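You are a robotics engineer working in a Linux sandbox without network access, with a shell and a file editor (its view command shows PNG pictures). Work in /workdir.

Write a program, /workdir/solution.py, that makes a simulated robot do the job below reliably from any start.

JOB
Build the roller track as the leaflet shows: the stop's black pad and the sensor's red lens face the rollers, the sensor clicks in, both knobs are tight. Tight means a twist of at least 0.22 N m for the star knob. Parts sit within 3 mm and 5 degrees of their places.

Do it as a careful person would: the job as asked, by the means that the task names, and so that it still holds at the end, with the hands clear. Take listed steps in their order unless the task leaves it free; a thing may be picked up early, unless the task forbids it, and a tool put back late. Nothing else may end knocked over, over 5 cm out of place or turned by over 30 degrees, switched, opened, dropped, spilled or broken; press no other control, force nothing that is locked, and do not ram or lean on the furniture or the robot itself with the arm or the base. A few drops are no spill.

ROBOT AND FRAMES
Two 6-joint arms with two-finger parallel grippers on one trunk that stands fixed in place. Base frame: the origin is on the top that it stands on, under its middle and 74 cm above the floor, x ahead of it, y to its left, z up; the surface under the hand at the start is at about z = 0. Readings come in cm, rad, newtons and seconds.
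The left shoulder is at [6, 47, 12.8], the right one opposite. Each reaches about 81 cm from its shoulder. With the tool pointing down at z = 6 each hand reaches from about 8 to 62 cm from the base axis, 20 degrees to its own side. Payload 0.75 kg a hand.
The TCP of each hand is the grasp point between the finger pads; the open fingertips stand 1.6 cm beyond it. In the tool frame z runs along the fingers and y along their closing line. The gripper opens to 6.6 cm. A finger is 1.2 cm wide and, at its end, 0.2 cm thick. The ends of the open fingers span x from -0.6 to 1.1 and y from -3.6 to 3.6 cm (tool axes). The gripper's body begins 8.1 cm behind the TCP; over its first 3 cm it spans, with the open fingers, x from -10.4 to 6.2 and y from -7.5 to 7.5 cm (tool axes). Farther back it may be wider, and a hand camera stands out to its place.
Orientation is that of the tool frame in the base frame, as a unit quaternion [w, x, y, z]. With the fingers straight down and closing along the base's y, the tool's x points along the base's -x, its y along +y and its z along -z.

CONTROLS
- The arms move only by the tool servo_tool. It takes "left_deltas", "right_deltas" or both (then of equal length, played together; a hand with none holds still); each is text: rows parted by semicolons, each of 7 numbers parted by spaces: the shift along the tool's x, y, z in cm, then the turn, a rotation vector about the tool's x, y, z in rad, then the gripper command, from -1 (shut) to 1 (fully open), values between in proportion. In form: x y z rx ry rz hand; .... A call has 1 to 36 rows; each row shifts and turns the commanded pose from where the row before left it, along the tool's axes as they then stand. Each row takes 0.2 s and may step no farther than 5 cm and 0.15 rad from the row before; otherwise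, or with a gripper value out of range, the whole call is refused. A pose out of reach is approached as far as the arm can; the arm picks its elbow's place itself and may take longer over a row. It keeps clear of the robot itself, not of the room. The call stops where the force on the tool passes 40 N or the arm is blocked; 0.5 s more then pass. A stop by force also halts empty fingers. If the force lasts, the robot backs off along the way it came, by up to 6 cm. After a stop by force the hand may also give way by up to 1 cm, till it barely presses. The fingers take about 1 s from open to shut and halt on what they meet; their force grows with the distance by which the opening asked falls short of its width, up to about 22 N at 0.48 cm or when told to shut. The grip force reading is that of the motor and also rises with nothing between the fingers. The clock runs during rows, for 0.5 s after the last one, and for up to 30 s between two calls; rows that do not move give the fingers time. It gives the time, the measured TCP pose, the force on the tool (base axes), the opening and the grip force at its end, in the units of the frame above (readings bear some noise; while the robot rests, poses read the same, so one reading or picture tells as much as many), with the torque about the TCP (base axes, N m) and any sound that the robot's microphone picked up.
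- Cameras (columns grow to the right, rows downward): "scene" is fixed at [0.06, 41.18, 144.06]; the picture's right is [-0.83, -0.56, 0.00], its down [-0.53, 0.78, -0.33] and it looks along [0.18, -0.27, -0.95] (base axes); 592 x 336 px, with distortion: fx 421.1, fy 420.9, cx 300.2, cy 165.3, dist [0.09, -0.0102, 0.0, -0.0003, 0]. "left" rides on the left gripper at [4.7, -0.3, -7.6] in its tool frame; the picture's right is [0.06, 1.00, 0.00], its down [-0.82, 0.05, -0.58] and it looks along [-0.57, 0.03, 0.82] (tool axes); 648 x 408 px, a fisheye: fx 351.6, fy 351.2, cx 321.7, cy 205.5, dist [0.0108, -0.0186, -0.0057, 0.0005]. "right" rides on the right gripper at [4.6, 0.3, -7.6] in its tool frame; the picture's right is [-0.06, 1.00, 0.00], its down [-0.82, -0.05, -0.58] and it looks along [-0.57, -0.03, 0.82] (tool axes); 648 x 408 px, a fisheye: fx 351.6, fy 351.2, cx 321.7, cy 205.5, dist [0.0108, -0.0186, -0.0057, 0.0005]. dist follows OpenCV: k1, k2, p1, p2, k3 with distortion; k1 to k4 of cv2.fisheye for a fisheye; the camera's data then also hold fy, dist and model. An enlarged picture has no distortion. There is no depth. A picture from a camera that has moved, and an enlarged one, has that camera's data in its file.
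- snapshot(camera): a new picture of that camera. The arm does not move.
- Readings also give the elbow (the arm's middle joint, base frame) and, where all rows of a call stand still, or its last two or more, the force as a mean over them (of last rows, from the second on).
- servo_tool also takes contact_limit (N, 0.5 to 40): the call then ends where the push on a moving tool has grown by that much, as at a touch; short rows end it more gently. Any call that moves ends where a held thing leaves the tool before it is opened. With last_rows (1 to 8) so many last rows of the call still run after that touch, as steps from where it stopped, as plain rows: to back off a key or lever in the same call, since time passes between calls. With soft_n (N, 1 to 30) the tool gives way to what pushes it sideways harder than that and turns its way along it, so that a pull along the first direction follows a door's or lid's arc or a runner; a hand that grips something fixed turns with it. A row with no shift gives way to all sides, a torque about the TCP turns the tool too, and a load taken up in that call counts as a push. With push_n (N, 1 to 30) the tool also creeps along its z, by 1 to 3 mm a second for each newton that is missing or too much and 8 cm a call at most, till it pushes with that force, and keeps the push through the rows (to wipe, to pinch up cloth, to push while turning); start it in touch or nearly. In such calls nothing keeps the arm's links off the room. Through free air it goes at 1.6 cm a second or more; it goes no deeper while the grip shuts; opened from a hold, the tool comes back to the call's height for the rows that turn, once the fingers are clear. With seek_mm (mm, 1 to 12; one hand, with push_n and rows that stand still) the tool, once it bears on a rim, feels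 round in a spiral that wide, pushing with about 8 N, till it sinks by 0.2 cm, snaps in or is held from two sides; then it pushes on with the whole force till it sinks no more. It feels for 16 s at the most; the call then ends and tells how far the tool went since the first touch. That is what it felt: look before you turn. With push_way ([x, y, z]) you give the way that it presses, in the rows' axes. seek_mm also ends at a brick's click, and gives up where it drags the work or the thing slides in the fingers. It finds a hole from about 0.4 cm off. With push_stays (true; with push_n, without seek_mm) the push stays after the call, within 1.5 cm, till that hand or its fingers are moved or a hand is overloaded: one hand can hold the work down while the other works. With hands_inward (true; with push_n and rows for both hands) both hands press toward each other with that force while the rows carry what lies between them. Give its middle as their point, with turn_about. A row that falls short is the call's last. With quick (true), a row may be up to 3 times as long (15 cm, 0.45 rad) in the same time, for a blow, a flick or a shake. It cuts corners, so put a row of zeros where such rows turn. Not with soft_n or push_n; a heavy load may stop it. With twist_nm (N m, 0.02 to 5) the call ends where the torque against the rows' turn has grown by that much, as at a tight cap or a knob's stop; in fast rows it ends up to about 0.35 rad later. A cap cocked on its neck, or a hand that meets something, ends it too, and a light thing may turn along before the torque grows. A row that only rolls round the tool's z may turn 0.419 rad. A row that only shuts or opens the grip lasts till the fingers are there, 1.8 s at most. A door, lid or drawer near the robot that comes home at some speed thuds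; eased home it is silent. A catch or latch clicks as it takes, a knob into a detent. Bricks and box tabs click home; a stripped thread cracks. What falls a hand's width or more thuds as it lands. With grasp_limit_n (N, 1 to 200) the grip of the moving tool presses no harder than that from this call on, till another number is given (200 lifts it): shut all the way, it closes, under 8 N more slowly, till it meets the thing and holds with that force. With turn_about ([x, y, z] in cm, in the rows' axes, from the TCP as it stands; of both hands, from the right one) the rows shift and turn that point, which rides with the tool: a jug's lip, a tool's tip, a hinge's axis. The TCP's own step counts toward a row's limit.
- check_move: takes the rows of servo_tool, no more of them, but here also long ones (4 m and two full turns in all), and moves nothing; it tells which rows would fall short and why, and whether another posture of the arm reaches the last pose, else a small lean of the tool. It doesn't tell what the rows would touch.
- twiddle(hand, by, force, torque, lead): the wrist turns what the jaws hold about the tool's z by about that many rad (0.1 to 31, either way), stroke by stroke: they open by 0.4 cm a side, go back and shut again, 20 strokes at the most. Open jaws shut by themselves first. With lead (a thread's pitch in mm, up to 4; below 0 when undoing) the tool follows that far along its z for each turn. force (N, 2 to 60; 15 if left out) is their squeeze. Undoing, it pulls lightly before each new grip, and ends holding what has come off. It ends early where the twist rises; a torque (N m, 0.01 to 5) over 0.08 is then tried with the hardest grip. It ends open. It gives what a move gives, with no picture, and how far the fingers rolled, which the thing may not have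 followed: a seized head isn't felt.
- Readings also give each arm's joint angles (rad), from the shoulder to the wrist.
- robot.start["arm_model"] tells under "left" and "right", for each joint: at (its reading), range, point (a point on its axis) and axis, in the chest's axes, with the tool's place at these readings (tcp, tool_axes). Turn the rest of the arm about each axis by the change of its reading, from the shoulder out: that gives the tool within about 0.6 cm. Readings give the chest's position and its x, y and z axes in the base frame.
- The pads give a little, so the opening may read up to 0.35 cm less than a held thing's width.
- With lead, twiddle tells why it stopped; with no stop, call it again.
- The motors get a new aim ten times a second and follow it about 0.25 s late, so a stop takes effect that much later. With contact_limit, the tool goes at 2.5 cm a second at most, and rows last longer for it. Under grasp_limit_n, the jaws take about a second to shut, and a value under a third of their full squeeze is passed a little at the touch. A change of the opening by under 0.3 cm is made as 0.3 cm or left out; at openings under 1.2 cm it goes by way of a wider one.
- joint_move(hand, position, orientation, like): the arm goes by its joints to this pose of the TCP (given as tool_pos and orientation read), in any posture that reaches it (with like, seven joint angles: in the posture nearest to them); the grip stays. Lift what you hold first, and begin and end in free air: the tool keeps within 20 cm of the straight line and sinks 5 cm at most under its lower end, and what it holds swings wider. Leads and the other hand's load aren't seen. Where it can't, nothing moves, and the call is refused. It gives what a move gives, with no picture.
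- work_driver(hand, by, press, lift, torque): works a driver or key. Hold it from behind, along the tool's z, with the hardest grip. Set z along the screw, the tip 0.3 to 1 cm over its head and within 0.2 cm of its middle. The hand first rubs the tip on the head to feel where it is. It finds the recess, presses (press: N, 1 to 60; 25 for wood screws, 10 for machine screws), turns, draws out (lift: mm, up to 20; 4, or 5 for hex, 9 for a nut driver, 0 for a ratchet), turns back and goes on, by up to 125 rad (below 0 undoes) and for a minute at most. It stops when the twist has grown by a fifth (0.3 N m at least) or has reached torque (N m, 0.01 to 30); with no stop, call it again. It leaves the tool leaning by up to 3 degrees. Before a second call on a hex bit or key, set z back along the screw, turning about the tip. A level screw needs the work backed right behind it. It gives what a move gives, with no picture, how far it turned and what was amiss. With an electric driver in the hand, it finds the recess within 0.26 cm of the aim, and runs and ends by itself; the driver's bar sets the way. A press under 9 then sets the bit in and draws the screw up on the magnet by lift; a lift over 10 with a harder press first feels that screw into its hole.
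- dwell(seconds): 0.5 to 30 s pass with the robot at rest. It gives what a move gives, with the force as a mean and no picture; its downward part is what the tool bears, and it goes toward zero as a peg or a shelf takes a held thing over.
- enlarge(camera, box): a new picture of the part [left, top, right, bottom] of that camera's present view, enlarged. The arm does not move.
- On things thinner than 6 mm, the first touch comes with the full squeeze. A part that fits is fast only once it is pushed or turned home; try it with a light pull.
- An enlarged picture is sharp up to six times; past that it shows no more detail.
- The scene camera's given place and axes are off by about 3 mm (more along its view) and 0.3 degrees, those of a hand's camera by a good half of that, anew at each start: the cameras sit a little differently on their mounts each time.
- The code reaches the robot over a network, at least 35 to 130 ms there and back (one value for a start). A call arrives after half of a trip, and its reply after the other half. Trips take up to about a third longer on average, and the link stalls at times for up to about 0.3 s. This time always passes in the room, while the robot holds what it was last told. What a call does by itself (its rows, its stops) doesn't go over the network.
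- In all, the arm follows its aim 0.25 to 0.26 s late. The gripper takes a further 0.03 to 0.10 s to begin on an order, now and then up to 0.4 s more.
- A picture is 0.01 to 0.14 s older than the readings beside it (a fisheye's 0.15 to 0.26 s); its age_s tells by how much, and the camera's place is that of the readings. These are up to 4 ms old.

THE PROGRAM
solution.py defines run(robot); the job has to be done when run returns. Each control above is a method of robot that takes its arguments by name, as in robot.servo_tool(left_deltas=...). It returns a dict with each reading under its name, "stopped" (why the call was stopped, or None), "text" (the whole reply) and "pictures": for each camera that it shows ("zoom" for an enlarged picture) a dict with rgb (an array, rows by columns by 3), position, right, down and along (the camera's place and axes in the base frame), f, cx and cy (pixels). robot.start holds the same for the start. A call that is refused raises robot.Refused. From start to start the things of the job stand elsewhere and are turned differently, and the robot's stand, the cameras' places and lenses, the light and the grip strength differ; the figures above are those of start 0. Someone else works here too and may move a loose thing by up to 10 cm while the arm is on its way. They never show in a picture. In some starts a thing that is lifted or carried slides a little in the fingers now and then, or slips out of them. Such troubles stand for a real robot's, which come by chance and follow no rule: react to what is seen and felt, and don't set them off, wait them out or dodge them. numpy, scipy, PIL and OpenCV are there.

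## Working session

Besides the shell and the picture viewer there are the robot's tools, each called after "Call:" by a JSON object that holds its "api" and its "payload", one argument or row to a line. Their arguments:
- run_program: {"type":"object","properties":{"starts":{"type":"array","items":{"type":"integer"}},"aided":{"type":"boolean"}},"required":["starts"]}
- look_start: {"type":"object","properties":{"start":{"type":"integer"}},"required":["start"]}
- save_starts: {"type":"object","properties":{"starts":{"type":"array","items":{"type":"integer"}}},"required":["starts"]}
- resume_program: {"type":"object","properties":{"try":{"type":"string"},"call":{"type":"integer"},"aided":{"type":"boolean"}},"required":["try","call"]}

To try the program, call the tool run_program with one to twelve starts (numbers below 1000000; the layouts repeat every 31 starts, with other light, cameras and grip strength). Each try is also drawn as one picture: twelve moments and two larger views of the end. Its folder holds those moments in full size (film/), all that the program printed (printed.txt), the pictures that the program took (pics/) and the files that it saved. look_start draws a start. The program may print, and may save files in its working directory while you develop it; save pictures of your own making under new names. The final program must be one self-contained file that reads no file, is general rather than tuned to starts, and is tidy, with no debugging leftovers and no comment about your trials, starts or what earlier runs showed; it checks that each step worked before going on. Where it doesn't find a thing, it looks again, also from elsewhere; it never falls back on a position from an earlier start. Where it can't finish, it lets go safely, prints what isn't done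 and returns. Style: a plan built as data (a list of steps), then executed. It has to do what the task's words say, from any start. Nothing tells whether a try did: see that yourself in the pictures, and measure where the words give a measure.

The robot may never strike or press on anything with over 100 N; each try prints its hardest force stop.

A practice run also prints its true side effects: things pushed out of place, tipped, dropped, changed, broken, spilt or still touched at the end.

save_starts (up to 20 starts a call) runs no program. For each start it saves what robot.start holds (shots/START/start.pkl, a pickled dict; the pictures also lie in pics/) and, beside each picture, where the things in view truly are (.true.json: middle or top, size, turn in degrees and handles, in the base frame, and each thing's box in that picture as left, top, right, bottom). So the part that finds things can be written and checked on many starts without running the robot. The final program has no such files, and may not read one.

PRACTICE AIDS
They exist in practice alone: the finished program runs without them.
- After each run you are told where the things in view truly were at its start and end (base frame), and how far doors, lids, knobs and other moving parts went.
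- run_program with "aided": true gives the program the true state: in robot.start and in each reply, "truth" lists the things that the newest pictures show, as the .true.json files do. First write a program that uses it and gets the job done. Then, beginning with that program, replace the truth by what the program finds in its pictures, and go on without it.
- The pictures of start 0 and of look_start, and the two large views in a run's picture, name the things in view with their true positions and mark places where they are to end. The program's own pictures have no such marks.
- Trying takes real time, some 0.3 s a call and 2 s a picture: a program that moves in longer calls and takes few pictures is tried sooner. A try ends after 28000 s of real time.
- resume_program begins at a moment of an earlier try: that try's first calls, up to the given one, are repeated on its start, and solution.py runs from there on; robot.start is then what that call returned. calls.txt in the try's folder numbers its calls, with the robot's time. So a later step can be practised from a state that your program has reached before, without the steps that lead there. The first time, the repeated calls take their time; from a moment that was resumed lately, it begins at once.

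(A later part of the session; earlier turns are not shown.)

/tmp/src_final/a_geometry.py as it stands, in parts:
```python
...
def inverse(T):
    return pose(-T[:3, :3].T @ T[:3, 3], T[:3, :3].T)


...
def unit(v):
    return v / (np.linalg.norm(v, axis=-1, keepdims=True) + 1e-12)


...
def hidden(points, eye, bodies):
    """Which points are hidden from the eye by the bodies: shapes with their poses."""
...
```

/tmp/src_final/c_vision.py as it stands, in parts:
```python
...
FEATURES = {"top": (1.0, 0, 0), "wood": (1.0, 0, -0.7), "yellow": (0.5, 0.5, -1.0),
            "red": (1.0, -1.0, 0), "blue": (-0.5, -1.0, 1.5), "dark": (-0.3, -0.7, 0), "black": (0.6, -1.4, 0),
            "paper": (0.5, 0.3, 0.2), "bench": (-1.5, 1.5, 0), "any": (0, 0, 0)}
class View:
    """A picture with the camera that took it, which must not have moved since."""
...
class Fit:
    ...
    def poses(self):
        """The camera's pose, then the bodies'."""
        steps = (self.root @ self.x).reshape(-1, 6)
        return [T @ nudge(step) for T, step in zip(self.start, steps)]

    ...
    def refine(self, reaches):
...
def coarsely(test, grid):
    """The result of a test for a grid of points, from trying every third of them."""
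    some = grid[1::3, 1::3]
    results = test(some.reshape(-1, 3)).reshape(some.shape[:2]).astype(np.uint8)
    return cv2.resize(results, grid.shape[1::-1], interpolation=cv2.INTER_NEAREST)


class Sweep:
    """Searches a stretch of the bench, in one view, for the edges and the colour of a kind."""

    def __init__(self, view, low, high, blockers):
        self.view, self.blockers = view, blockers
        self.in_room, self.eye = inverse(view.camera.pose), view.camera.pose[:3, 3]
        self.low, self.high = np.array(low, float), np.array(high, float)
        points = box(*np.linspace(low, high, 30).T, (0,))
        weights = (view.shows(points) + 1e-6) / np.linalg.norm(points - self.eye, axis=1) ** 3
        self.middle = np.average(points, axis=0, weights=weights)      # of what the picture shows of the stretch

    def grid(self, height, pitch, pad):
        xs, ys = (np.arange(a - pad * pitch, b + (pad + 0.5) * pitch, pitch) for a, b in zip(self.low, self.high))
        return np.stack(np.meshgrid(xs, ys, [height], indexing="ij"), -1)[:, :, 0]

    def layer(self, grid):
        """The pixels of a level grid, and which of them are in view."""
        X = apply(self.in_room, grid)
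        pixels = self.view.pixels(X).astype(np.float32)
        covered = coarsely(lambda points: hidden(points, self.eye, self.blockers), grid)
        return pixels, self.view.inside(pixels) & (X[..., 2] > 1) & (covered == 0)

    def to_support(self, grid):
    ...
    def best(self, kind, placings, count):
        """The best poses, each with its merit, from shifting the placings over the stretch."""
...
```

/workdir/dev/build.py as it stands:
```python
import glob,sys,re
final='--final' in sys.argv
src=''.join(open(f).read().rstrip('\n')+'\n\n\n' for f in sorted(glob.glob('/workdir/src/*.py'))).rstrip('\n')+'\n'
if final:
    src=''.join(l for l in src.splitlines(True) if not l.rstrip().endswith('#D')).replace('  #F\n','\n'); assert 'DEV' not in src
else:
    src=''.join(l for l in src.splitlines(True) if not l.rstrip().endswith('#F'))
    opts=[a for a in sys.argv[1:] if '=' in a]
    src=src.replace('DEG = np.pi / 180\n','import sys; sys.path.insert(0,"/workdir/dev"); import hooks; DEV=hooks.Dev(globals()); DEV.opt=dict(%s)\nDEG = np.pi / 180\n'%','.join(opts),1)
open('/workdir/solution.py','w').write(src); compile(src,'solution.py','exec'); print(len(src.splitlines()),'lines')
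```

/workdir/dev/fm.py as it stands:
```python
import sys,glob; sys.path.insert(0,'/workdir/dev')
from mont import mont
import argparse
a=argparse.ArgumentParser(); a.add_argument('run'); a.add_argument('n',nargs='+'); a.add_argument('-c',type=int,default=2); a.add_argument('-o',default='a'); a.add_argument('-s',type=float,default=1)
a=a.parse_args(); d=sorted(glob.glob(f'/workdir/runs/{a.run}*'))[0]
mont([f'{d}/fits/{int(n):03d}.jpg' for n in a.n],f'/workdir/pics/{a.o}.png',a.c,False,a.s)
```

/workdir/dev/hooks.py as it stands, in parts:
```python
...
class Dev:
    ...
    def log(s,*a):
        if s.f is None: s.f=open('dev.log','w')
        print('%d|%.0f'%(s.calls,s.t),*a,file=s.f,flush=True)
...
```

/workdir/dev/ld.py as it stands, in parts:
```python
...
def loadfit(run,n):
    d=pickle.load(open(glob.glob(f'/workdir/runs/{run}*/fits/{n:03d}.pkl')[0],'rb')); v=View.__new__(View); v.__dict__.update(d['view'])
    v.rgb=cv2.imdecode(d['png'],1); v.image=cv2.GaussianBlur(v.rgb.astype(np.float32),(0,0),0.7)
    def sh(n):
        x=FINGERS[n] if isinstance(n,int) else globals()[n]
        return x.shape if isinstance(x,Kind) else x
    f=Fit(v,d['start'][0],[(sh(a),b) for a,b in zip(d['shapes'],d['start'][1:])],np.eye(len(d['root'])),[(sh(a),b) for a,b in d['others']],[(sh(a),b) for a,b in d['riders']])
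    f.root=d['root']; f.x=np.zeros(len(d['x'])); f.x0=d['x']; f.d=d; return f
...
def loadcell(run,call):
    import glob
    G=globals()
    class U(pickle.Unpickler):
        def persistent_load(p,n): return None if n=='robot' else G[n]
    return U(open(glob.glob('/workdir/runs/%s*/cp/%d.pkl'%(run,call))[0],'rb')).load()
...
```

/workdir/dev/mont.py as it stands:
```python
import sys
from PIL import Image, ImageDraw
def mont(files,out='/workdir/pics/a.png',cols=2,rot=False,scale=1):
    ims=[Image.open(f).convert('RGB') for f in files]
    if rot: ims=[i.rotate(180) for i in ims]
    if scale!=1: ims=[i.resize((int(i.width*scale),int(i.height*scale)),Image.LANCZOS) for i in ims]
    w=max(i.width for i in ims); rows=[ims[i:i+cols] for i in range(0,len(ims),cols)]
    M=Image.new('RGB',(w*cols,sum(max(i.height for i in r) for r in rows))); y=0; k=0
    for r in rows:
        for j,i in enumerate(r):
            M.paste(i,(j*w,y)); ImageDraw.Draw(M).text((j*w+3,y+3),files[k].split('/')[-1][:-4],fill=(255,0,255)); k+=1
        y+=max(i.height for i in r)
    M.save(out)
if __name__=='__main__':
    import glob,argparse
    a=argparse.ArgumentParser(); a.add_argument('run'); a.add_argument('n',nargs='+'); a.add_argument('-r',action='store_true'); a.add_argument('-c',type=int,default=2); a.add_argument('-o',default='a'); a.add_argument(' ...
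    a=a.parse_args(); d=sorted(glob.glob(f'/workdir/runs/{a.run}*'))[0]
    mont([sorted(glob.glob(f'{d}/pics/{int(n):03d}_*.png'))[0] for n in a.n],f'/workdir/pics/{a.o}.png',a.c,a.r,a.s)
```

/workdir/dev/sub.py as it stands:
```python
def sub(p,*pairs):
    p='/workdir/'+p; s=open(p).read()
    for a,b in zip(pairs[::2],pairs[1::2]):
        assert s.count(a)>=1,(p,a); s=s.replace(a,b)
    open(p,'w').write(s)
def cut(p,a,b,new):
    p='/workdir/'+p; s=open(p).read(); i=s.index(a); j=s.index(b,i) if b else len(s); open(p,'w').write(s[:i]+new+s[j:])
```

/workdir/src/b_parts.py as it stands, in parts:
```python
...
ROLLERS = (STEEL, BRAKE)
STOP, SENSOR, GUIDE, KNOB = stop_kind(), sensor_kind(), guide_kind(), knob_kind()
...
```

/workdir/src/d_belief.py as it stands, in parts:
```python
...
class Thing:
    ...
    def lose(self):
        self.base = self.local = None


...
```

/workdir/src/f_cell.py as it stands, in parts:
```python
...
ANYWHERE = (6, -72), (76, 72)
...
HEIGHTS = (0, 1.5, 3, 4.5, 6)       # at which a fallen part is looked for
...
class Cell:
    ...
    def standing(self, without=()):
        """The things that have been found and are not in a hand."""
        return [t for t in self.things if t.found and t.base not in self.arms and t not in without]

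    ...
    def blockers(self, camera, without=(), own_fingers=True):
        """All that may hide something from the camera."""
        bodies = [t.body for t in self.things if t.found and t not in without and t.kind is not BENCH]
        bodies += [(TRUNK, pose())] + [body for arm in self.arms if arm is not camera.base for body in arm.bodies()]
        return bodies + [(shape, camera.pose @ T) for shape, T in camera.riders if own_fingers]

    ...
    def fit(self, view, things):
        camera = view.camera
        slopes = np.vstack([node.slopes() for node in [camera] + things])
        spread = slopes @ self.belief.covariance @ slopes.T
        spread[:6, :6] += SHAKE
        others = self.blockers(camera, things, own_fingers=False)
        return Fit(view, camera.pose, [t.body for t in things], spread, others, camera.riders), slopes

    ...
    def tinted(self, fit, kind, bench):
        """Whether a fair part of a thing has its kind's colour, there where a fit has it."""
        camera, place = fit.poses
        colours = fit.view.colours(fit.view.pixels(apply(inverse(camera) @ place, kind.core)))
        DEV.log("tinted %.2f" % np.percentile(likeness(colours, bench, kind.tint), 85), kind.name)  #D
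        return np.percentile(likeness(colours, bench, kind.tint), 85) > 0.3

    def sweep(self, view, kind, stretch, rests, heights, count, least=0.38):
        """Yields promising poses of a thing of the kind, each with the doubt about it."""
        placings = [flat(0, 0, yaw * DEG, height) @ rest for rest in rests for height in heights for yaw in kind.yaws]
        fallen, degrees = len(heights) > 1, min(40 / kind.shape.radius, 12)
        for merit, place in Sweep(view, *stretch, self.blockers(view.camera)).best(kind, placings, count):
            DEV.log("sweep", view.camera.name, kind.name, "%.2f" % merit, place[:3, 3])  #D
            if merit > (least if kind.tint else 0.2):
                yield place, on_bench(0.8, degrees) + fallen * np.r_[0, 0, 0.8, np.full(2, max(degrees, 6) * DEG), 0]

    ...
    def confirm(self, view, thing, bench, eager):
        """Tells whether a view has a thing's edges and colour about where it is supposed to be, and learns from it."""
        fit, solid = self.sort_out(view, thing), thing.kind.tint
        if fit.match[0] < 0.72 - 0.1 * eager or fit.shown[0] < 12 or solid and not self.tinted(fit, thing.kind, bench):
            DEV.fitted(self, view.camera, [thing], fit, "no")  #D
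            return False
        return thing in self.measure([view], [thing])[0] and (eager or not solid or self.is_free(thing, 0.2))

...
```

```bash
cd /workdir; cat > dev/t_mix.py <<'E'
exec(open('/workdir/dev/ld.py').read())
import re,random
random.seed(1)
cases=[]
for d in sorted(glob.glob('/workdir/runs/0[34]*/dev.log')):
    run=d.split('/')[-2]
    if run<'032': continue
    L=[re.match(r'(\d+)\|\d+ fit#(\d+) (\w*) (\w+) (z?) x[\d.]+ star knob m([\d.]+) n(\d+) d\S+ *(;?)',l) for l in open(d)]
    L=[m for m in L if m and int(m[7])>20 and m[3] in('','no')]
    def pick(cls,f,n):
        S=[m for m in L if f(m)]; random.shuffle(S)
        for m in S[:n]: cases.append((cls,run,int(m[2]),float(m[6])))
    if run=='044_start23':
        for n in (83,381,604,758,759,760): cases.append(('hard',run,n,0))
        pick('false',lambda m:m[3]=='no' and .35<float(m[6])<.6 and int(m[2])not in(754,755),25); continue
    pick('false',lambda m:m[3]=='no' and float(m[6])>.3,2)
    pick('bench '+'scene',lambda m:m[3]=='' and m[4]=='scene' and not m[8],1)
    pick('bench hand',lambda m:m[3]=='' and m[4]!='scene' and not m[8],2)
    pick('frame hand',lambda m:m[3]=='' and m[4]!='scene' and m[8] and not m[5],2)
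    pick('frame far',lambda m:m[3]=='' and m[8] and m[5],2)
mixes=[(0.6,-1.4,0),(0.9,-1.6,0),(1.2,-1.8,0),(1.5,-2,0),(1.3,-1.2,-.7)]
R={}
part=int(sys.argv[1])
for cls,run,n,m0 in cases[part::2]:
    try: f=loadfit(run,n)
    except Exception as e: continue
    row=[];P=[]
    for mix in mixes:
        FEATURES['black']=mix; f.x=f.x0.copy(); f.refine((4,2.5,2.5)); row.append(f.match[0]); P.append((inverse(f.poses[0])@f.poses[1])[:3,3])
    R.setdefault(cls,[]).append((row,[np.linalg.norm((p-P[0])[:2]) for p in P],run,n))
pickle.dump(R,open('/tmp/mix%d.pkl'%part,'wb'))
E
export OMP_NUM_THREADS=1 OPENBLAS_NUM_THREADS=1; time (timeout 400 python3 dev/t_mix.py 0 & timeout 400 python3 dev/t_mix.py 1; wait); python3 - <<'E'
import pickle,numpy as np
np.set_printoptions(precision=2,suppress=True,linewidth=170)
A,B=(pickle.load(open('/tmp/mix%d.pkl'%k,'rb')) for k in (0,1))
for cls in A:
    X=A[cls]+B.get(cls,[]); M=np.array([x[0] for x in X]); D=np.array([x[1] for x in X])
    print(cls,len(X),'mean',M.mean(0),'p5',np.percentile(M,5,axis=0),'p95',np.percentile(M,95,axis=0),'shift p95',np.percentile(D,95,axis=0))
    if cls=='hard': print(M)
E
```

```text
bench scene 38 mean [0.87 0.87 0.87 0.85 0.84] p5 [0.69 0.68 0.66 0.65 0.47] p95 [0.97 0.97 0.97 0.96 0.97] shift p95 [0.   0.   0.   0.01 0.01]
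false 56 mean [0.43 0.42 0.4  0.38 0.37] p5 [0.32 0.31 0.26 0.14 0.13] p95 [0.57 0.58 0.61 0.62 0.62] shift p95 [0.   0.08 0.11 0.27 0.23]
bench hand 54 mean [0.85 0.84 0.82 0.8  0.72] p5 [0.64 0.64 0.64 0.62 0.46] p95 [0.96 0.96 0.96 0.96 0.96] shift p95 [0.   0.   0.   0.01 0.01]
frame hand 4 mean [0.83 0.82 0.8  0.78 0.74] p5 [0.74 0.71 0.67 0.62 0.55] p95 [0.92 0.91 0.91 0.91 0.91] shift p95 [0. 0. 0. 0. 0.]
frame far 4 mean [0.79 0.78 0.75 0.71 0.58] p5 [0.63 0.62 0.62 0.61 0.45] p95 [0.9  0.88 0.83 0.78 0.76] shift p95 [0.   0.   0.   0.01 0.01]
hard 6 mean [0.67 0.72 0.76 0.78 0.77] p5 [0.54 0.68 0.7  0.7  0.71] p95 [0.8  0.8  0.83 0.86 0.85] shift p95 [0.   0.   0.01 0.01 0.01]
[[0.68 0.71 0.74 0.75 0.74]
 [0.65 0.67 0.71 0.74 0.72]
 [0.72 0.72 0.7  0.69 0.7 ]
 [0.61 0.7  0.76 0.77 0.78]
 [0.51 0.7  0.82 0.87 0.86]
 [0.82 0.83 0.83 0.83 0.84]]
real	0m11.440s
user	0m21.019s
sys	0m0.204s
```

```bash
cd /workdir; python3 - <<'E'
import re,glob
n=0
for d in sorted(glob.glob('/workdir/runs/0[234]*/dev.log')):
    L=open(d).read().split('\n'); last=None; step=''
    for i,l in enumerate(L):
        if '==== STEP' in l: step=l.split('STEP')[1]
        m=re.match(r'(\d+)\|(\d+) sweep (\w+) star knob ([\d.]+) (.*)',l)
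        if m: last=m
        m2=re.match(r'(\d+)\|\d+ fit#(\d+) no (\w+) z.*star knob m([\d.]+) n(\d+)',l)
        if m2 and 'survey' in step and '044_start23' not in d:
            n+=1
            if float(m2[4])>.52: print(d.split('/')[-2],m2[1],m2[2],m2[3],m2[4],m2[5],last[4],last[5],L[i-1].split(' ',1)[1][:30])
print(n)
E
```

```text
030_start70 95 34 scene 0.54 33 0.65 [48.03 -4.28  6.12] sort star knob ['2.9/0.52', '4
033_start162 47 25 scene 0.71 44 0.73 [34.8 37.8  0. ] sort star knob ['13.5/0.71', '
033_start162 48 26 scene 0.61 21 0.39 [ 50.1 -54.    0. ] sort star knob ['3.3/0.60', '3
033_start162 56 31 left 0.60 117 0.78 [34.8 37.8  0. ] sort star knob ['23.6/0.60', '
033_start162 68 37 scene 0.70 44 0.73 [34.8 37.8  0. ] sort star knob ['13.3/0.70', '
040_start193 57 30 left 0.69 117 0.75 [34.5 37.8  0. ] sort star knob ['34.4/0.69', '
044_start22 48 26 scene 0.56 25 0.55 [37.5 44.7  0. ] sort star knob ['2.6/0.52', '1
79
```

```bash
cd /workdir; python3 - <<'E'
exec(open('dev/sub.py').read())
sub('src/c_vision.py','"black": (0.6, -1.4, 0),','"black": (1.0, -1.65, 0),',
'''    """Searches a stretch of the bench, in one view, for the edges and the colour of a kind."""

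    def __init__(self, view, low, high, blockers):
        self.view, self.blockers = view, blockers
''','''    """Searches a stretch of the bench, in one view, for the edges and the colour of a kind.

    What shows of the `known` bodies of that kind counts for nothing.
    """

    def __init__(self, view, low, high, blockers, known):
        self.view, self.blockers, self.known = view, blockers, known
''','''        covered = coarsely(lambda points: hidden(points, self.eye, self.blockers), grid)
''','''        covered = coarsely(lambda points: hidden(points, self.eye, self.blockers)
                           | hidden(points + 15 * unit(points - self.eye), self.eye, self.known), grid)
''')
sub('src/f_cell.py','''        for merit, place in Sweep(view, *stretch, self.blockers(view.camera)).best(kind, placings, count):
''','''        known = [t.body for t in self.standing() if t.kind is kind and kind not in ROLLERS]
        for merit, place in Sweep(view, *stretch, self.blockers(view.camera), known).best(kind, placings, count):
''','''        if fit.match[0] < 0.72 - 0.1 * eager or fit.shown[0] < 12 or solid and not self.tinted(fit, thing.kind, bench):
''','''        least = 0.62 if eager or thing.kind is KNOB and fit.score > 10 else 0.72      # in shadow, a knob is faint
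        if fit.match[0] < least or fit.shown[0] < 12 or solid and not self.tinted(fit, thing.kind, bench):
''')
E
grep -n "^def hidden" -A12 src/a_geometry.py; grep -n "^def coarsely" -A8 src/c_vision.py; grep -n "^def unit" -A4 src/a_geometry.py; ls runs/044_start23/cp | sort -n | head -3; ls runs/044_start23/pics | grep png | sort -n | awk -F_ '$1>165 && $1<185' | tr '\n' ' '
```

```text
235:def hidden(points, eye, bodies):
236-    """Which points are hidden from the eye by the bodies: shapes with their poses."""
237-    covered = np.zeros(len(points), bool)
238-    for shape, place in bodies:
239-        back, index = inverse(place), np.flatnonzero(~covered)
240-        covered[index] = shape.blocks(apply(back, points[index]), apply(back, eye))
241-    return covered
242-
243-
244-def distance(points, bodies, far=7.0):
245-    """How far the points lie from the nearest of the bodies."""
246-    rows = points.reshape(-1, 3)
247-    from_each = [shape.distance(apply(inverse(T), rows), far) for shape, T in bodies]
246:def coarsely(test, grid):
247-    """The result of a test for a grid of points, from trying every third of them."""
248-    some = grid[1::3, 1::3]
249-    results = test(some.reshape(-1, 3)).reshape(some.shape[:2]).astype(np.uint8)
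250-    return cv2.resize(results, grid.shape[1::-1], interpolation=cv2.INTER_NEAREST)
251-
252-
253-class Sweep:
254-    """Searches a stretch of the bench, in one view, for the edges and the colour of a kind.
111:def unit(v):
112-    return v / (np.linalg.norm(v, axis=-1, keepdims=True) + 1e-12)
113-
114-
115-def wrap(angle, period=2 * np.pi):
0.pkl
1078.pkl
1093.pkl
166_zoom.png 167_zoom.png 171_right.png 172_zoom.png 174_scene.png 175_zoom.png 176_zoom.png 177_zoom.png 183_left.png 184_scene.png 
```

```bash
cd /workdir; cat > /tmp/t.py <<'E'
exec(open('/workdir/dev/ld.py').read())
DEV.calls=0; DEV.t=0
c=loadcell('044_start23',1078)
J=json.load(open('runs/044_start23/pics/174_scene.json')); J['rgb']=cv2.imread('runs/044_start23/pics/174_scene.png')[...,::-1]
v=View(J,c.scene); t=time.time()
list(c.sweep(v,KNOB,ANYWHERE,KNOB.rests,HEIGHTS,6)); print(time.time()-t)
k=[t for t in c.things if t.kind is KNOB and t.found][0]; k.lose(); t=time.time()
list(c.sweep(v,KNOB,ANYWHERE,KNOB.rests[:1],HEIGHTS[:1],4)); print(time.time()-t)
E
python3 /tmp/t.py; python3 dev/build.py 'steps=[]'
```

```text
0|0 sweep scene star knob 0.69 [48.93 -4.28  6.12]
0|0 sweep scene star knob 0.64 [48.9 -6.6  5.5]
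0|0 sweep scene star knob 0.57 [ 40.62 -59.73   0.86]
0|0 sweep scene star knob 0.56 [42.43  0.32  5.36]
0|0 sweep scene star knob 0.54 [ 12.27 -40.42   4.62]
0|0 sweep scene star knob 0.53 [63.02  8.78  6.86]
3.4679009914398193
0|0 sweep scene star knob 0.75 [34.5 54.9  0. ]
0|0 sweep scene star knob 0.49 [ 40.5 -60.9   0. ]
0|0 sweep scene star knob 0.48 [ 52.2 -58.8   0. ]
0|0 sweep scene star knob 0.47 [ 53.4 -67.5   0. ]
0.4075620174407959
2382 lines
```

```bash
cd /workdir; grep -n "def called" -A14 dev/hooks.py
```

```text
9:    def called(s,cell,name,args,r):
10-        s.calls+=1; s.t=r.get('t',s.t); s.cell=cell
11-        if r.get('pictures'): s.pic+=1
12-        if r.get('truth'): s.truth=r['truth']
13-        extra=[l for l in r['text'].split('\n') if not l.startswith(('left_','right_','t:','chest','taken','stops so far')) and 'joints allow' not in l and 'times; it has' not in l]
14-        if extra or r.get('stopped'): s.log('  >>',name,{k:v for k,v in args.items() if 'deltas' not in k},r.get('stopped'),'|'.join(extra)[:500])
15-    def setback(s,e):
16-        import traceback
17-        s.log('SETBACK',e)
18-        if not isinstance(e,s.G['Setback']):
19-            s.log('CRASH',traceback.format_exc())
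20-            if s.opt.get('mock'): raise e
21-    def moved(s,arm,goal,way,run,free,r):
22-        s.moves.append((arm.name,goal,arm.read,arm.aim,way,run,free,arm.held and arm.held.kind.name,arm.force,s.calls))
23-        if len(s.moves)%20==0: s.save()
```

```bash
cd /workdir; python3 - <<'E'
exec(open('dev/sub.py').read())
sub('dev/hooks.py',"        if r.get('pictures'): s.pic+=1\n","        if r.get('pictures'): s.pic+=1\n        if s.calls>s.opt.get('most',1e9): s.log('ABORT'); raise SystemExit('dev limit')\n")
E
python3 dev/build.py 'steps=[]' most=190
```

```text
2382 lines
```

Call:
{"api": "run_program", "payload": {
  "starts": [23,54,85,162]
}}

```text
start 23: the program ran to its end; ended at 202 s after 120 calls; force stops 0; side effects: none; picture: runs/045_start23/film.png
truly, at the start (base frame, cm): track frame middle [35.2, 3.9, 3.2], turned -87.0 degrees; steel roller middle [33.0, 38.0, 2.2], turned -89.0 degrees; steel roller middle [28.2, -18.4, 2.2], turned -84.0 degrees; steel roller middle [33.2, 26.8, 2.2], turned -89.0 degrees; steel roller middle [29.4, -29.6, 2.2], turned -84.0 degrees; brake roller middle [33.1, 32.4, 2.2], turned -89.0 degrees; brake roller middle [28.8, -24.0, 2.2], turned -84.0 degrees; end stop middle [55.2, -37.8, 2.5], turned -68.0 degrees; guide rail middle [53.7, 23.9, 0.8], turned -86.0 degrees; guide rail middle [53.8, -7.0, 0.8], turned -89.0 degrees; star knob middle [33.5, 55.2, 1.3], turned 178.0 degrees; star knob middle [9.5, 33.6, 1.3], turned -112.0 degrees; photo sensor middle [45.6, -23.8, 1.0], turned 134.0 degrees; roller cradle middle [28.8, -24.1, 1.3], turned -84.0 degrees; roller cradle middle [33.1, 32.3, 1.3], turned -89.0 degrees; leaflet middle [68.5, 11.0, 13.3], turned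 -88.0 degrees
truly, at the end (base frame, cm): track frame middle [35.2, 3.9, 3.2], turned -87.0 degrees; steel roller middle [33.0, 38.0, 2.2], turned -89.0 degrees; steel roller middle [28.2, -18.4, 2.2], turned -84.0 degrees; steel roller middle [33.2, 26.8, 2.2], turned -89.0 degrees; steel roller middle [29.4, -29.6, 2.2], turned -84.0 degrees; brake roller middle [33.1, 32.4, 2.2], turned -89.0 degrees; brake roller middle [28.8, -24.0, 2.2], turned -84.0 degrees; end stop middle [55.2, -37.8, 2.5], turned -68.0 degrees; guide rail middle [53.7, 23.9, 0.8], turned -86.0 degrees; guide rail middle [53.8, -7.0, 0.8], turned -89.0 degrees; star knob middle [33.5, 55.2, 1.3], turned 178.0 degrees; star knob middle [9.5, 33.6, 1.3], turned -112.0 degrees; photo sensor middle [45.6, -23.8, 1.0], turned 134.0 degrees; roller cradle middle [33.1, 32.3, 1.3], turned -89.0 degrees; roller cradle middle [28.8, -24.1, 1.3], turned -84.0 degrees
The roller track is built.

start 54: the program ran to its end; ended at 246 s after 146 calls; force stops 0; side effects: none; picture: runs/045_start54/film.png
truly, at the start (base frame, cm): track frame middle [35.2, 3.9, 3.2], turned -87.0 degrees; steel roller middle [33.0, 38.0, 2.2], turned -89.0 degrees; steel roller middle [28.2, -18.4, 2.2], turned -84.0 degrees; steel roller middle [33.2, 26.8, 2.2], turned -89.0 degrees; steel roller middle [29.4, -29.6, 2.2], turned -84.0 degrees; brake roller middle [33.1, 32.4, 2.2], turned -89.0 degrees; brake roller middle [28.8, -24.0, 2.2], turned -84.0 degrees; end stop middle [55.2, -37.8, 2.5], turned -68.0 degrees; guide rail middle [53.7, 23.9, 0.8], turned -86.0 degrees; guide rail middle [53.8, -7.0, 0.8], turned -89.0 degrees; star knob middle [33.5, 55.2, 1.3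], turned 178.0 degrees; star knob middle [9.5, 33.6, 1.3], turned -112.0 degrees; photo sensor middle [45.6, -23.8, 1.0], turned 134.0 degrees; roller cradle middle [28.8, -24.1, 1.3], turned -84.0 degrees; roller cradle middle [33.1, 32.3, 1.3], turned -89.0 degrees; leaflet middle [68.5, 11.0, 13.3], turned -88.0 degrees
truly, at the end (base frame, cm): track frame middle [35.2, 3.9, 3.2], turned -87.0 degrees; steel roller middle [33.0, 38.0, 2.2], turned -89.0 degrees; steel roller middle [28.2, -18.4, 2.2], turned -84.0 degrees; steel roller middle [33.2, 26.8, 2.2], turned -89.0 degrees; steel roller middle [29.4, -29.6, 2.2], turned -84.0 degrees; brake roller middle [33.1, 32.4, 2.2], turned -89.0 degrees; brake roller middle [28.8, -24.0, 2.2], turned -84.0 degrees; end stop middle [55.2, -37.8, 2.5], turned -68.0 degrees; guide rail middle [53.7, 23.9, 0.8], turned -86.0 degrees; guide rail middle [53.8, -7.0, 0.8], turned -89.0 degrees; star knob middle [33.5, 55.2, 1.3], turned 178.0 degrees; star knob middle [9.5, 33.6, 1.3], turned -112.0 degrees; photo sensor middle [45.6, -23.8, 1.0], turned 134.0 degrees; roller cradle middle [33.1, 32.3, 1.3], turned -89.0 degrees; roller cradle middle [28.8, -24.1, 1.3], turned -84.0 degrees
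The roller track is built.

start 85: the program ran to its end; ended at 208 s after 112 calls; force stops 0; side effects: none; picture: runs/045_start85/film.png
truly, at the start (base frame, cm): track frame middle [35.2, 3.9, 3.2], turned -87.0 degrees; steel roller middle [33.0, 38.0, 2.2], turned -89.0 degrees; steel roller middle [28.2, -18.4, 2.2], turned -84.0 degrees; steel roller middle [33.2, 26.8, 2.2], turned -89.0 degrees; steel roller middle [29.4, -29.6, 2.2], turned -84.0 degrees; brake roller middle [33.1, 32.4, 2.2], turned -89.0 degrees; brake roller middle [28.8, -24.0, 2.2], turned -84.0 degrees; end stop middle [55.2, -37.8, 2.5], turned -68.0 degrees; guide rail middle [53.7, 23.9, 0.8], turned -86.0 degrees; guide rail middle [53.8, -7.0, 0.8], turned -89.0 degrees; star knob middle [33.5, 55.2, 1.3], turned 178.0 degrees; photo sensor middle [45.6, -23.8, 1.0], turned 134.0 degrees; roller cradle middle [28.8, -24.1, 1.3], turned -84.0 degrees; roller cradle middle [33.1, 32.3, 1.3], turned -89.0 degrees; leaflet middle [68.5, 11.0, 13.3], turned -88.0 degrees
truly, at the end (base frame, cm): track frame middle [35.2, 3.9, 3.2], turned -87.0 degrees; steel roller middle [33.0, 38.0, 2.2], turned -89.0 degrees; steel roller middle [28.2, -18.4, 2.2], turned -84.0 degrees; steel roller middle [33.2, 26.8, 2.2], turned -89.0 degrees; steel roller middle [29.4, -29.6, 2.2], turned -84.0 degrees; brake roller middle [33.1, 32.4, 2.2], turned -89.0 degrees; brake roller middle [28.8, -24.0, 2.2], turned -84.0 degrees; end stop middle [55.2, -37.8, 2.5], turned -68.0 degrees; guide rail middle [53.7, 23.9, 0.8], turned -86.0 degrees; guide rail middle [53.8, -7.0, 0.8], turned -89.0 degrees; star knob middle [33.5, 55.2, 1.3], turned 178.0 degrees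; star knob middle [9.5, 33.6, 1.3], turned -112.0 degrees; photo sensor middle [45.6, -23.8, 1.0], turned 134.0 degrees; roller cradle middle [33.1, 32.3, 1.3], turned -89.0 degrees; roller cradle middle [28.8, -24.1, 1.3], turned -84.0 degrees
The roller track is built.

start 162: the program ran to its end; ended at 183 s after 99 calls; force stops 0; side effects: none; picture: runs/045_start162/film.png
truly, at the start (base frame, cm): track frame middle [31.2, -8.2, 3.2], turned -89.0 degrees; steel roller middle [38.3, 30.3, 2.2], turned -92.0 degrees; steel roller middle [34.5, -29.8, 2.2], turned -90.0 degrees; steel roller middle [38.0, 19.1, 2.2], turned -92.0 degrees; steel roller middle [34.5, -41.0, 2.2], turned -90.0 degrees; brake roller middle [38.1, 24.7, 2.2], turned -92.0 degrees; brake roller middle [34.5, -35.4, 2.2], turned -90.0 degrees; end stop middle [38.2, -56.8, 2.5], turned -67.0 degrees; guide rail middle [53.8, 11.3, 0.8], turned -89.0 degrees; guide rail middle [53.3, -22.7, 0.8], turned 99.0 degrees; star knob middle [34.7, 38.1, 1.3], turned -103.0 degrees; star knob middle [41.6, 43.0, 1.3], turned -134.0 degrees; photo sensor middle [60.7, -38.0, 1.0], turned -3.0 degrees; roller cradle middle [34.5, -35.5, 1.3], turned -90.0 degrees; roller cradle middle [38.1, 24.7, 1.3], turned -92.0 degrees; leaflet middle [68.9, -7.0, 13.3], turned -90.0 degrees
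truly, at the end (base frame, cm): track frame middle [31.2, -8.2, 3.2], turned -89.0 degrees; steel roller middle [38.3, 30.3, 2.2], turned -92.0 degrees; steel roller middle [34.5, -29.8, 2.2], turned -90.0 degrees; steel roller middle [38.0, 19.1, 2.2], turned -92.0 degrees; steel roller middle [34.5, -41.0, 2.2], turned -90.0 degrees; brake roller middle [38.1, 24.7, 2.2], turned -92.0 degrees; brake roller middle [34.5, -35.4, 2.2], turned -90.0 degrees; end stop middle [38.2, -56.8, 2.5], turned -67.0 degrees; guide rail middle [53.8, 11.3, 0.8], turned -89.0 degrees; guide rail middle [53.3, -22.7, 0.8], turned 99.0 degrees; star knob middle [34.7, 38.1, 1.3], turned -103.0 degrees; star knob middle [41.6, 43.0, 1.3], turned -134.0 degrees; photo sensor middle [60.7, -38.0, 1.0], turned -3.0 degrees; roller cradle middle [34.5, -35.5, 1.3], turned -90.0 degrees; roller cradle middle [38.1, 24.7, 1.3], turned -92.0 degrees
The roller track is built.
```

```bash
cd /workdir; for d in runs/045_*; do echo $d; grep "fit#.*star knob" $d/dev.log | grep -v "m0\.[0-3]" | cut -c1-100; tail -22 $d/dev.log | grep -i "knob" | cut -c1-200; done
```

```text
runs/045_start162
48|78 fit#25  scene z x0.2 star knob m0.72 n44 d0.04/2.8 
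49|78 fit#26 no scene z x1.3 star knob m0.56 n24 d0.90/8.5 
55|93 fit#29  left z x0.7 star knob m0.70 n106 d0.25/6.5 
99|183    star knob [34.9  37.85  1.25] 17 
99|183    star knob [41.81 42.77  1.25] 47 
runs/045_start23
41|72 fit#18  scene z x0.3 star knob m0.90 n39 d0.18/1.6 
49|84 fit#27 no left z x2.7 star knob m0.64 n27 d2.11/4.0 
119|196 fit#79  left z x1.3 star knob m0.74 n139 d0.34/12.0 
120|202    star knob [34.33 54.73  1.25] 58 
120|202    star knob [10.5  33.47  1.25] 8 
runs/045_start54
47|74 fit#25 no scene z x0.6 star knob m0.58 n45 d0.13/7.4 
55|91 fit#31  left z x0.5 star knob m0.75 n104 d0.35/2.1 
57|91 fit#32 no scene z x0.7 star knob m0.63 n45 d0.16/7.5 
67|105 fit#39 no scene z x1.0 star knob m0.58 n45 d0.16/11.2 
75|120 fit#43 no scene z x0.7 star knob m0.58 n45 d0.17/7.6 
85|134 fit#51 no scene z x0.7 star knob m0.60 n45 d0.17/7.9 
94|152 fit#58 no scene z x0.6 star knob m0.61 n45 d0.15/7.3 
102|166 fit#62 no scene z x0.7 star knob m0.58 n45 d0.16/7.9 
108|179 fit#63 no scene z x0.7 star knob m0.56 n45 d0.15/7.6 
118|193 fit#70 no scene z x0.7 star knob m0.58 n45 d0.16/7.6 
125|208 fit#74 no left z x0.9 star knob m0.60 n138 d0.38/7.6 
135|222 fit#81 no scene z x0.7 star knob m0.60 n45 d0.16/8.0 
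145|236 fit#89  scene z x0.6 star knob m0.67 n45 d0.18/7.1 
146|246    star knob [34.8  54.78  1.25] -2 
146|246    star knob [10.34 33.23  1.25] 7 
runs/045_start85
49|80 fit#28  scene z x0.5 star knob m0.93 n96 d0.32/1.9 
54|94 fit#32 no left z x0.7 star knob m0.42 n42 d0.43/1.5 
85|155 fit#51  left z x3.1 star knob m0.76 n16 d2.71/7.3 
112|208    star knob [34.36 54.81  1.25] 58 
112|208    star knob [ 68.28 -63.26   1.25] -7 
```

```bash
cd /workdir; python3 dev/fm.py 045_start54 74 89 31 32; cp pics/a.png pics/b.png; python3 dev/fm.py 045_start85 51 32; grep "sweep.*knob" runs/045_start85/dev.log | head -60 | awk '$5>0.5' | cut -c1-90
```

```text
48|80 sweep scene star knob 0.72 [34.5 54.6  0. ]
49|80 sweep scene star knob 0.51 [ 11.4 -36.6   0. ]
49|80 sweep scene star knob 0.42 [42.9 18.9  0. ]
49|80 sweep scene star knob 0.39 [45.3 -3.3  0. ]
54|94 sweep left star knob 0.42 [ 69. -39.   0.]
54|94 sweep left star knob 0.42 [ 62.7 -35.4   0. ]
54|94 sweep left star knob 0.40 [44.7 -3.9  0. ]
54|94 sweep left star knob 0.38 [44.1 19.2  0. ]
57|94 sweep scene star knob 0.43 [44.7 -4.2  0. ]
57|94 sweep scene star knob 0.42 [43.2 18.9  0. ]
57|94 sweep scene star knob 0.41 [36.3 18.6  0. ]
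58|94 sweep scene star knob 0.38 [39.  18.9  0. ]
63|111 sweep right star knob 0.53 [42.6 15.9  0. ]
64|111 sweep right star knob 0.49 [38.7 15.9  0. ]
64|111 sweep right star knob 0.47 [36.3 15.6  0. ]
64|111 sweep right star knob 0.46 [ 45.3 -43.2   0. ]
65|111 sweep scene star knob 0.50 [ 11.1 -36.6   0. ]
65|111 sweep scene star knob 0.45 [ 13.2 -38.1   0. ]
65|111 sweep scene star knob 0.45 [42.9 18.9  0. ]
65|111 sweep scene star knob 0.41 [44.4 -2.1  0. ]
69|128 sweep left star knob 0.37 [39.3 -4.8  0. ]
69|128 sweep left star knob 0.36 [ 39.  -15.3   0. ]
69|128 sweep left star knob 0.35 [36.6 -4.8  0. ]
69|128 sweep left star knob 0.35 [34.5 -6.   0. ]
70|128 sweep scene star knob 0.50 [ 11.1 -36.6   0. ]
70|128 sweep scene star knob 0.47 [ 13.5 -37.8   0. ]
70|128 sweep scene star knob 0.45 [ 24.9 -58.5   0. ]
71|128 sweep scene star knob 0.44 [ 15.  -39.9   0. ]
75|140 sweep right star knob 0.45 [ 57.  -62.7   0. ]
76|140 sweep right star knob 0.45 [37.8 15.6  0. ]
77|140 sweep right star knob 0.44 [ 34.5 -24.3   0. ]
78|140 sweep right star knob 0.44 [ 59.4 -63.    0. ]
80|140 sweep scene star knob 0.50 [ 11.1 -36.6   0. ]
80|140 sweep scene star knob 0.45 [42.9 18.9  0. ]
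80|140 sweep scene star knob 0.43 [ 13.2 -38.1   0. ]
80|140 sweep scene star knob 0.42 [45.3 -3.6  0. ]
84|155 sweep left star knob 0.53 [ 75.9 -61.8   0. ]
85|155 sweep left star knob 0.44 [ 70.5 -62.1   0. ]
```

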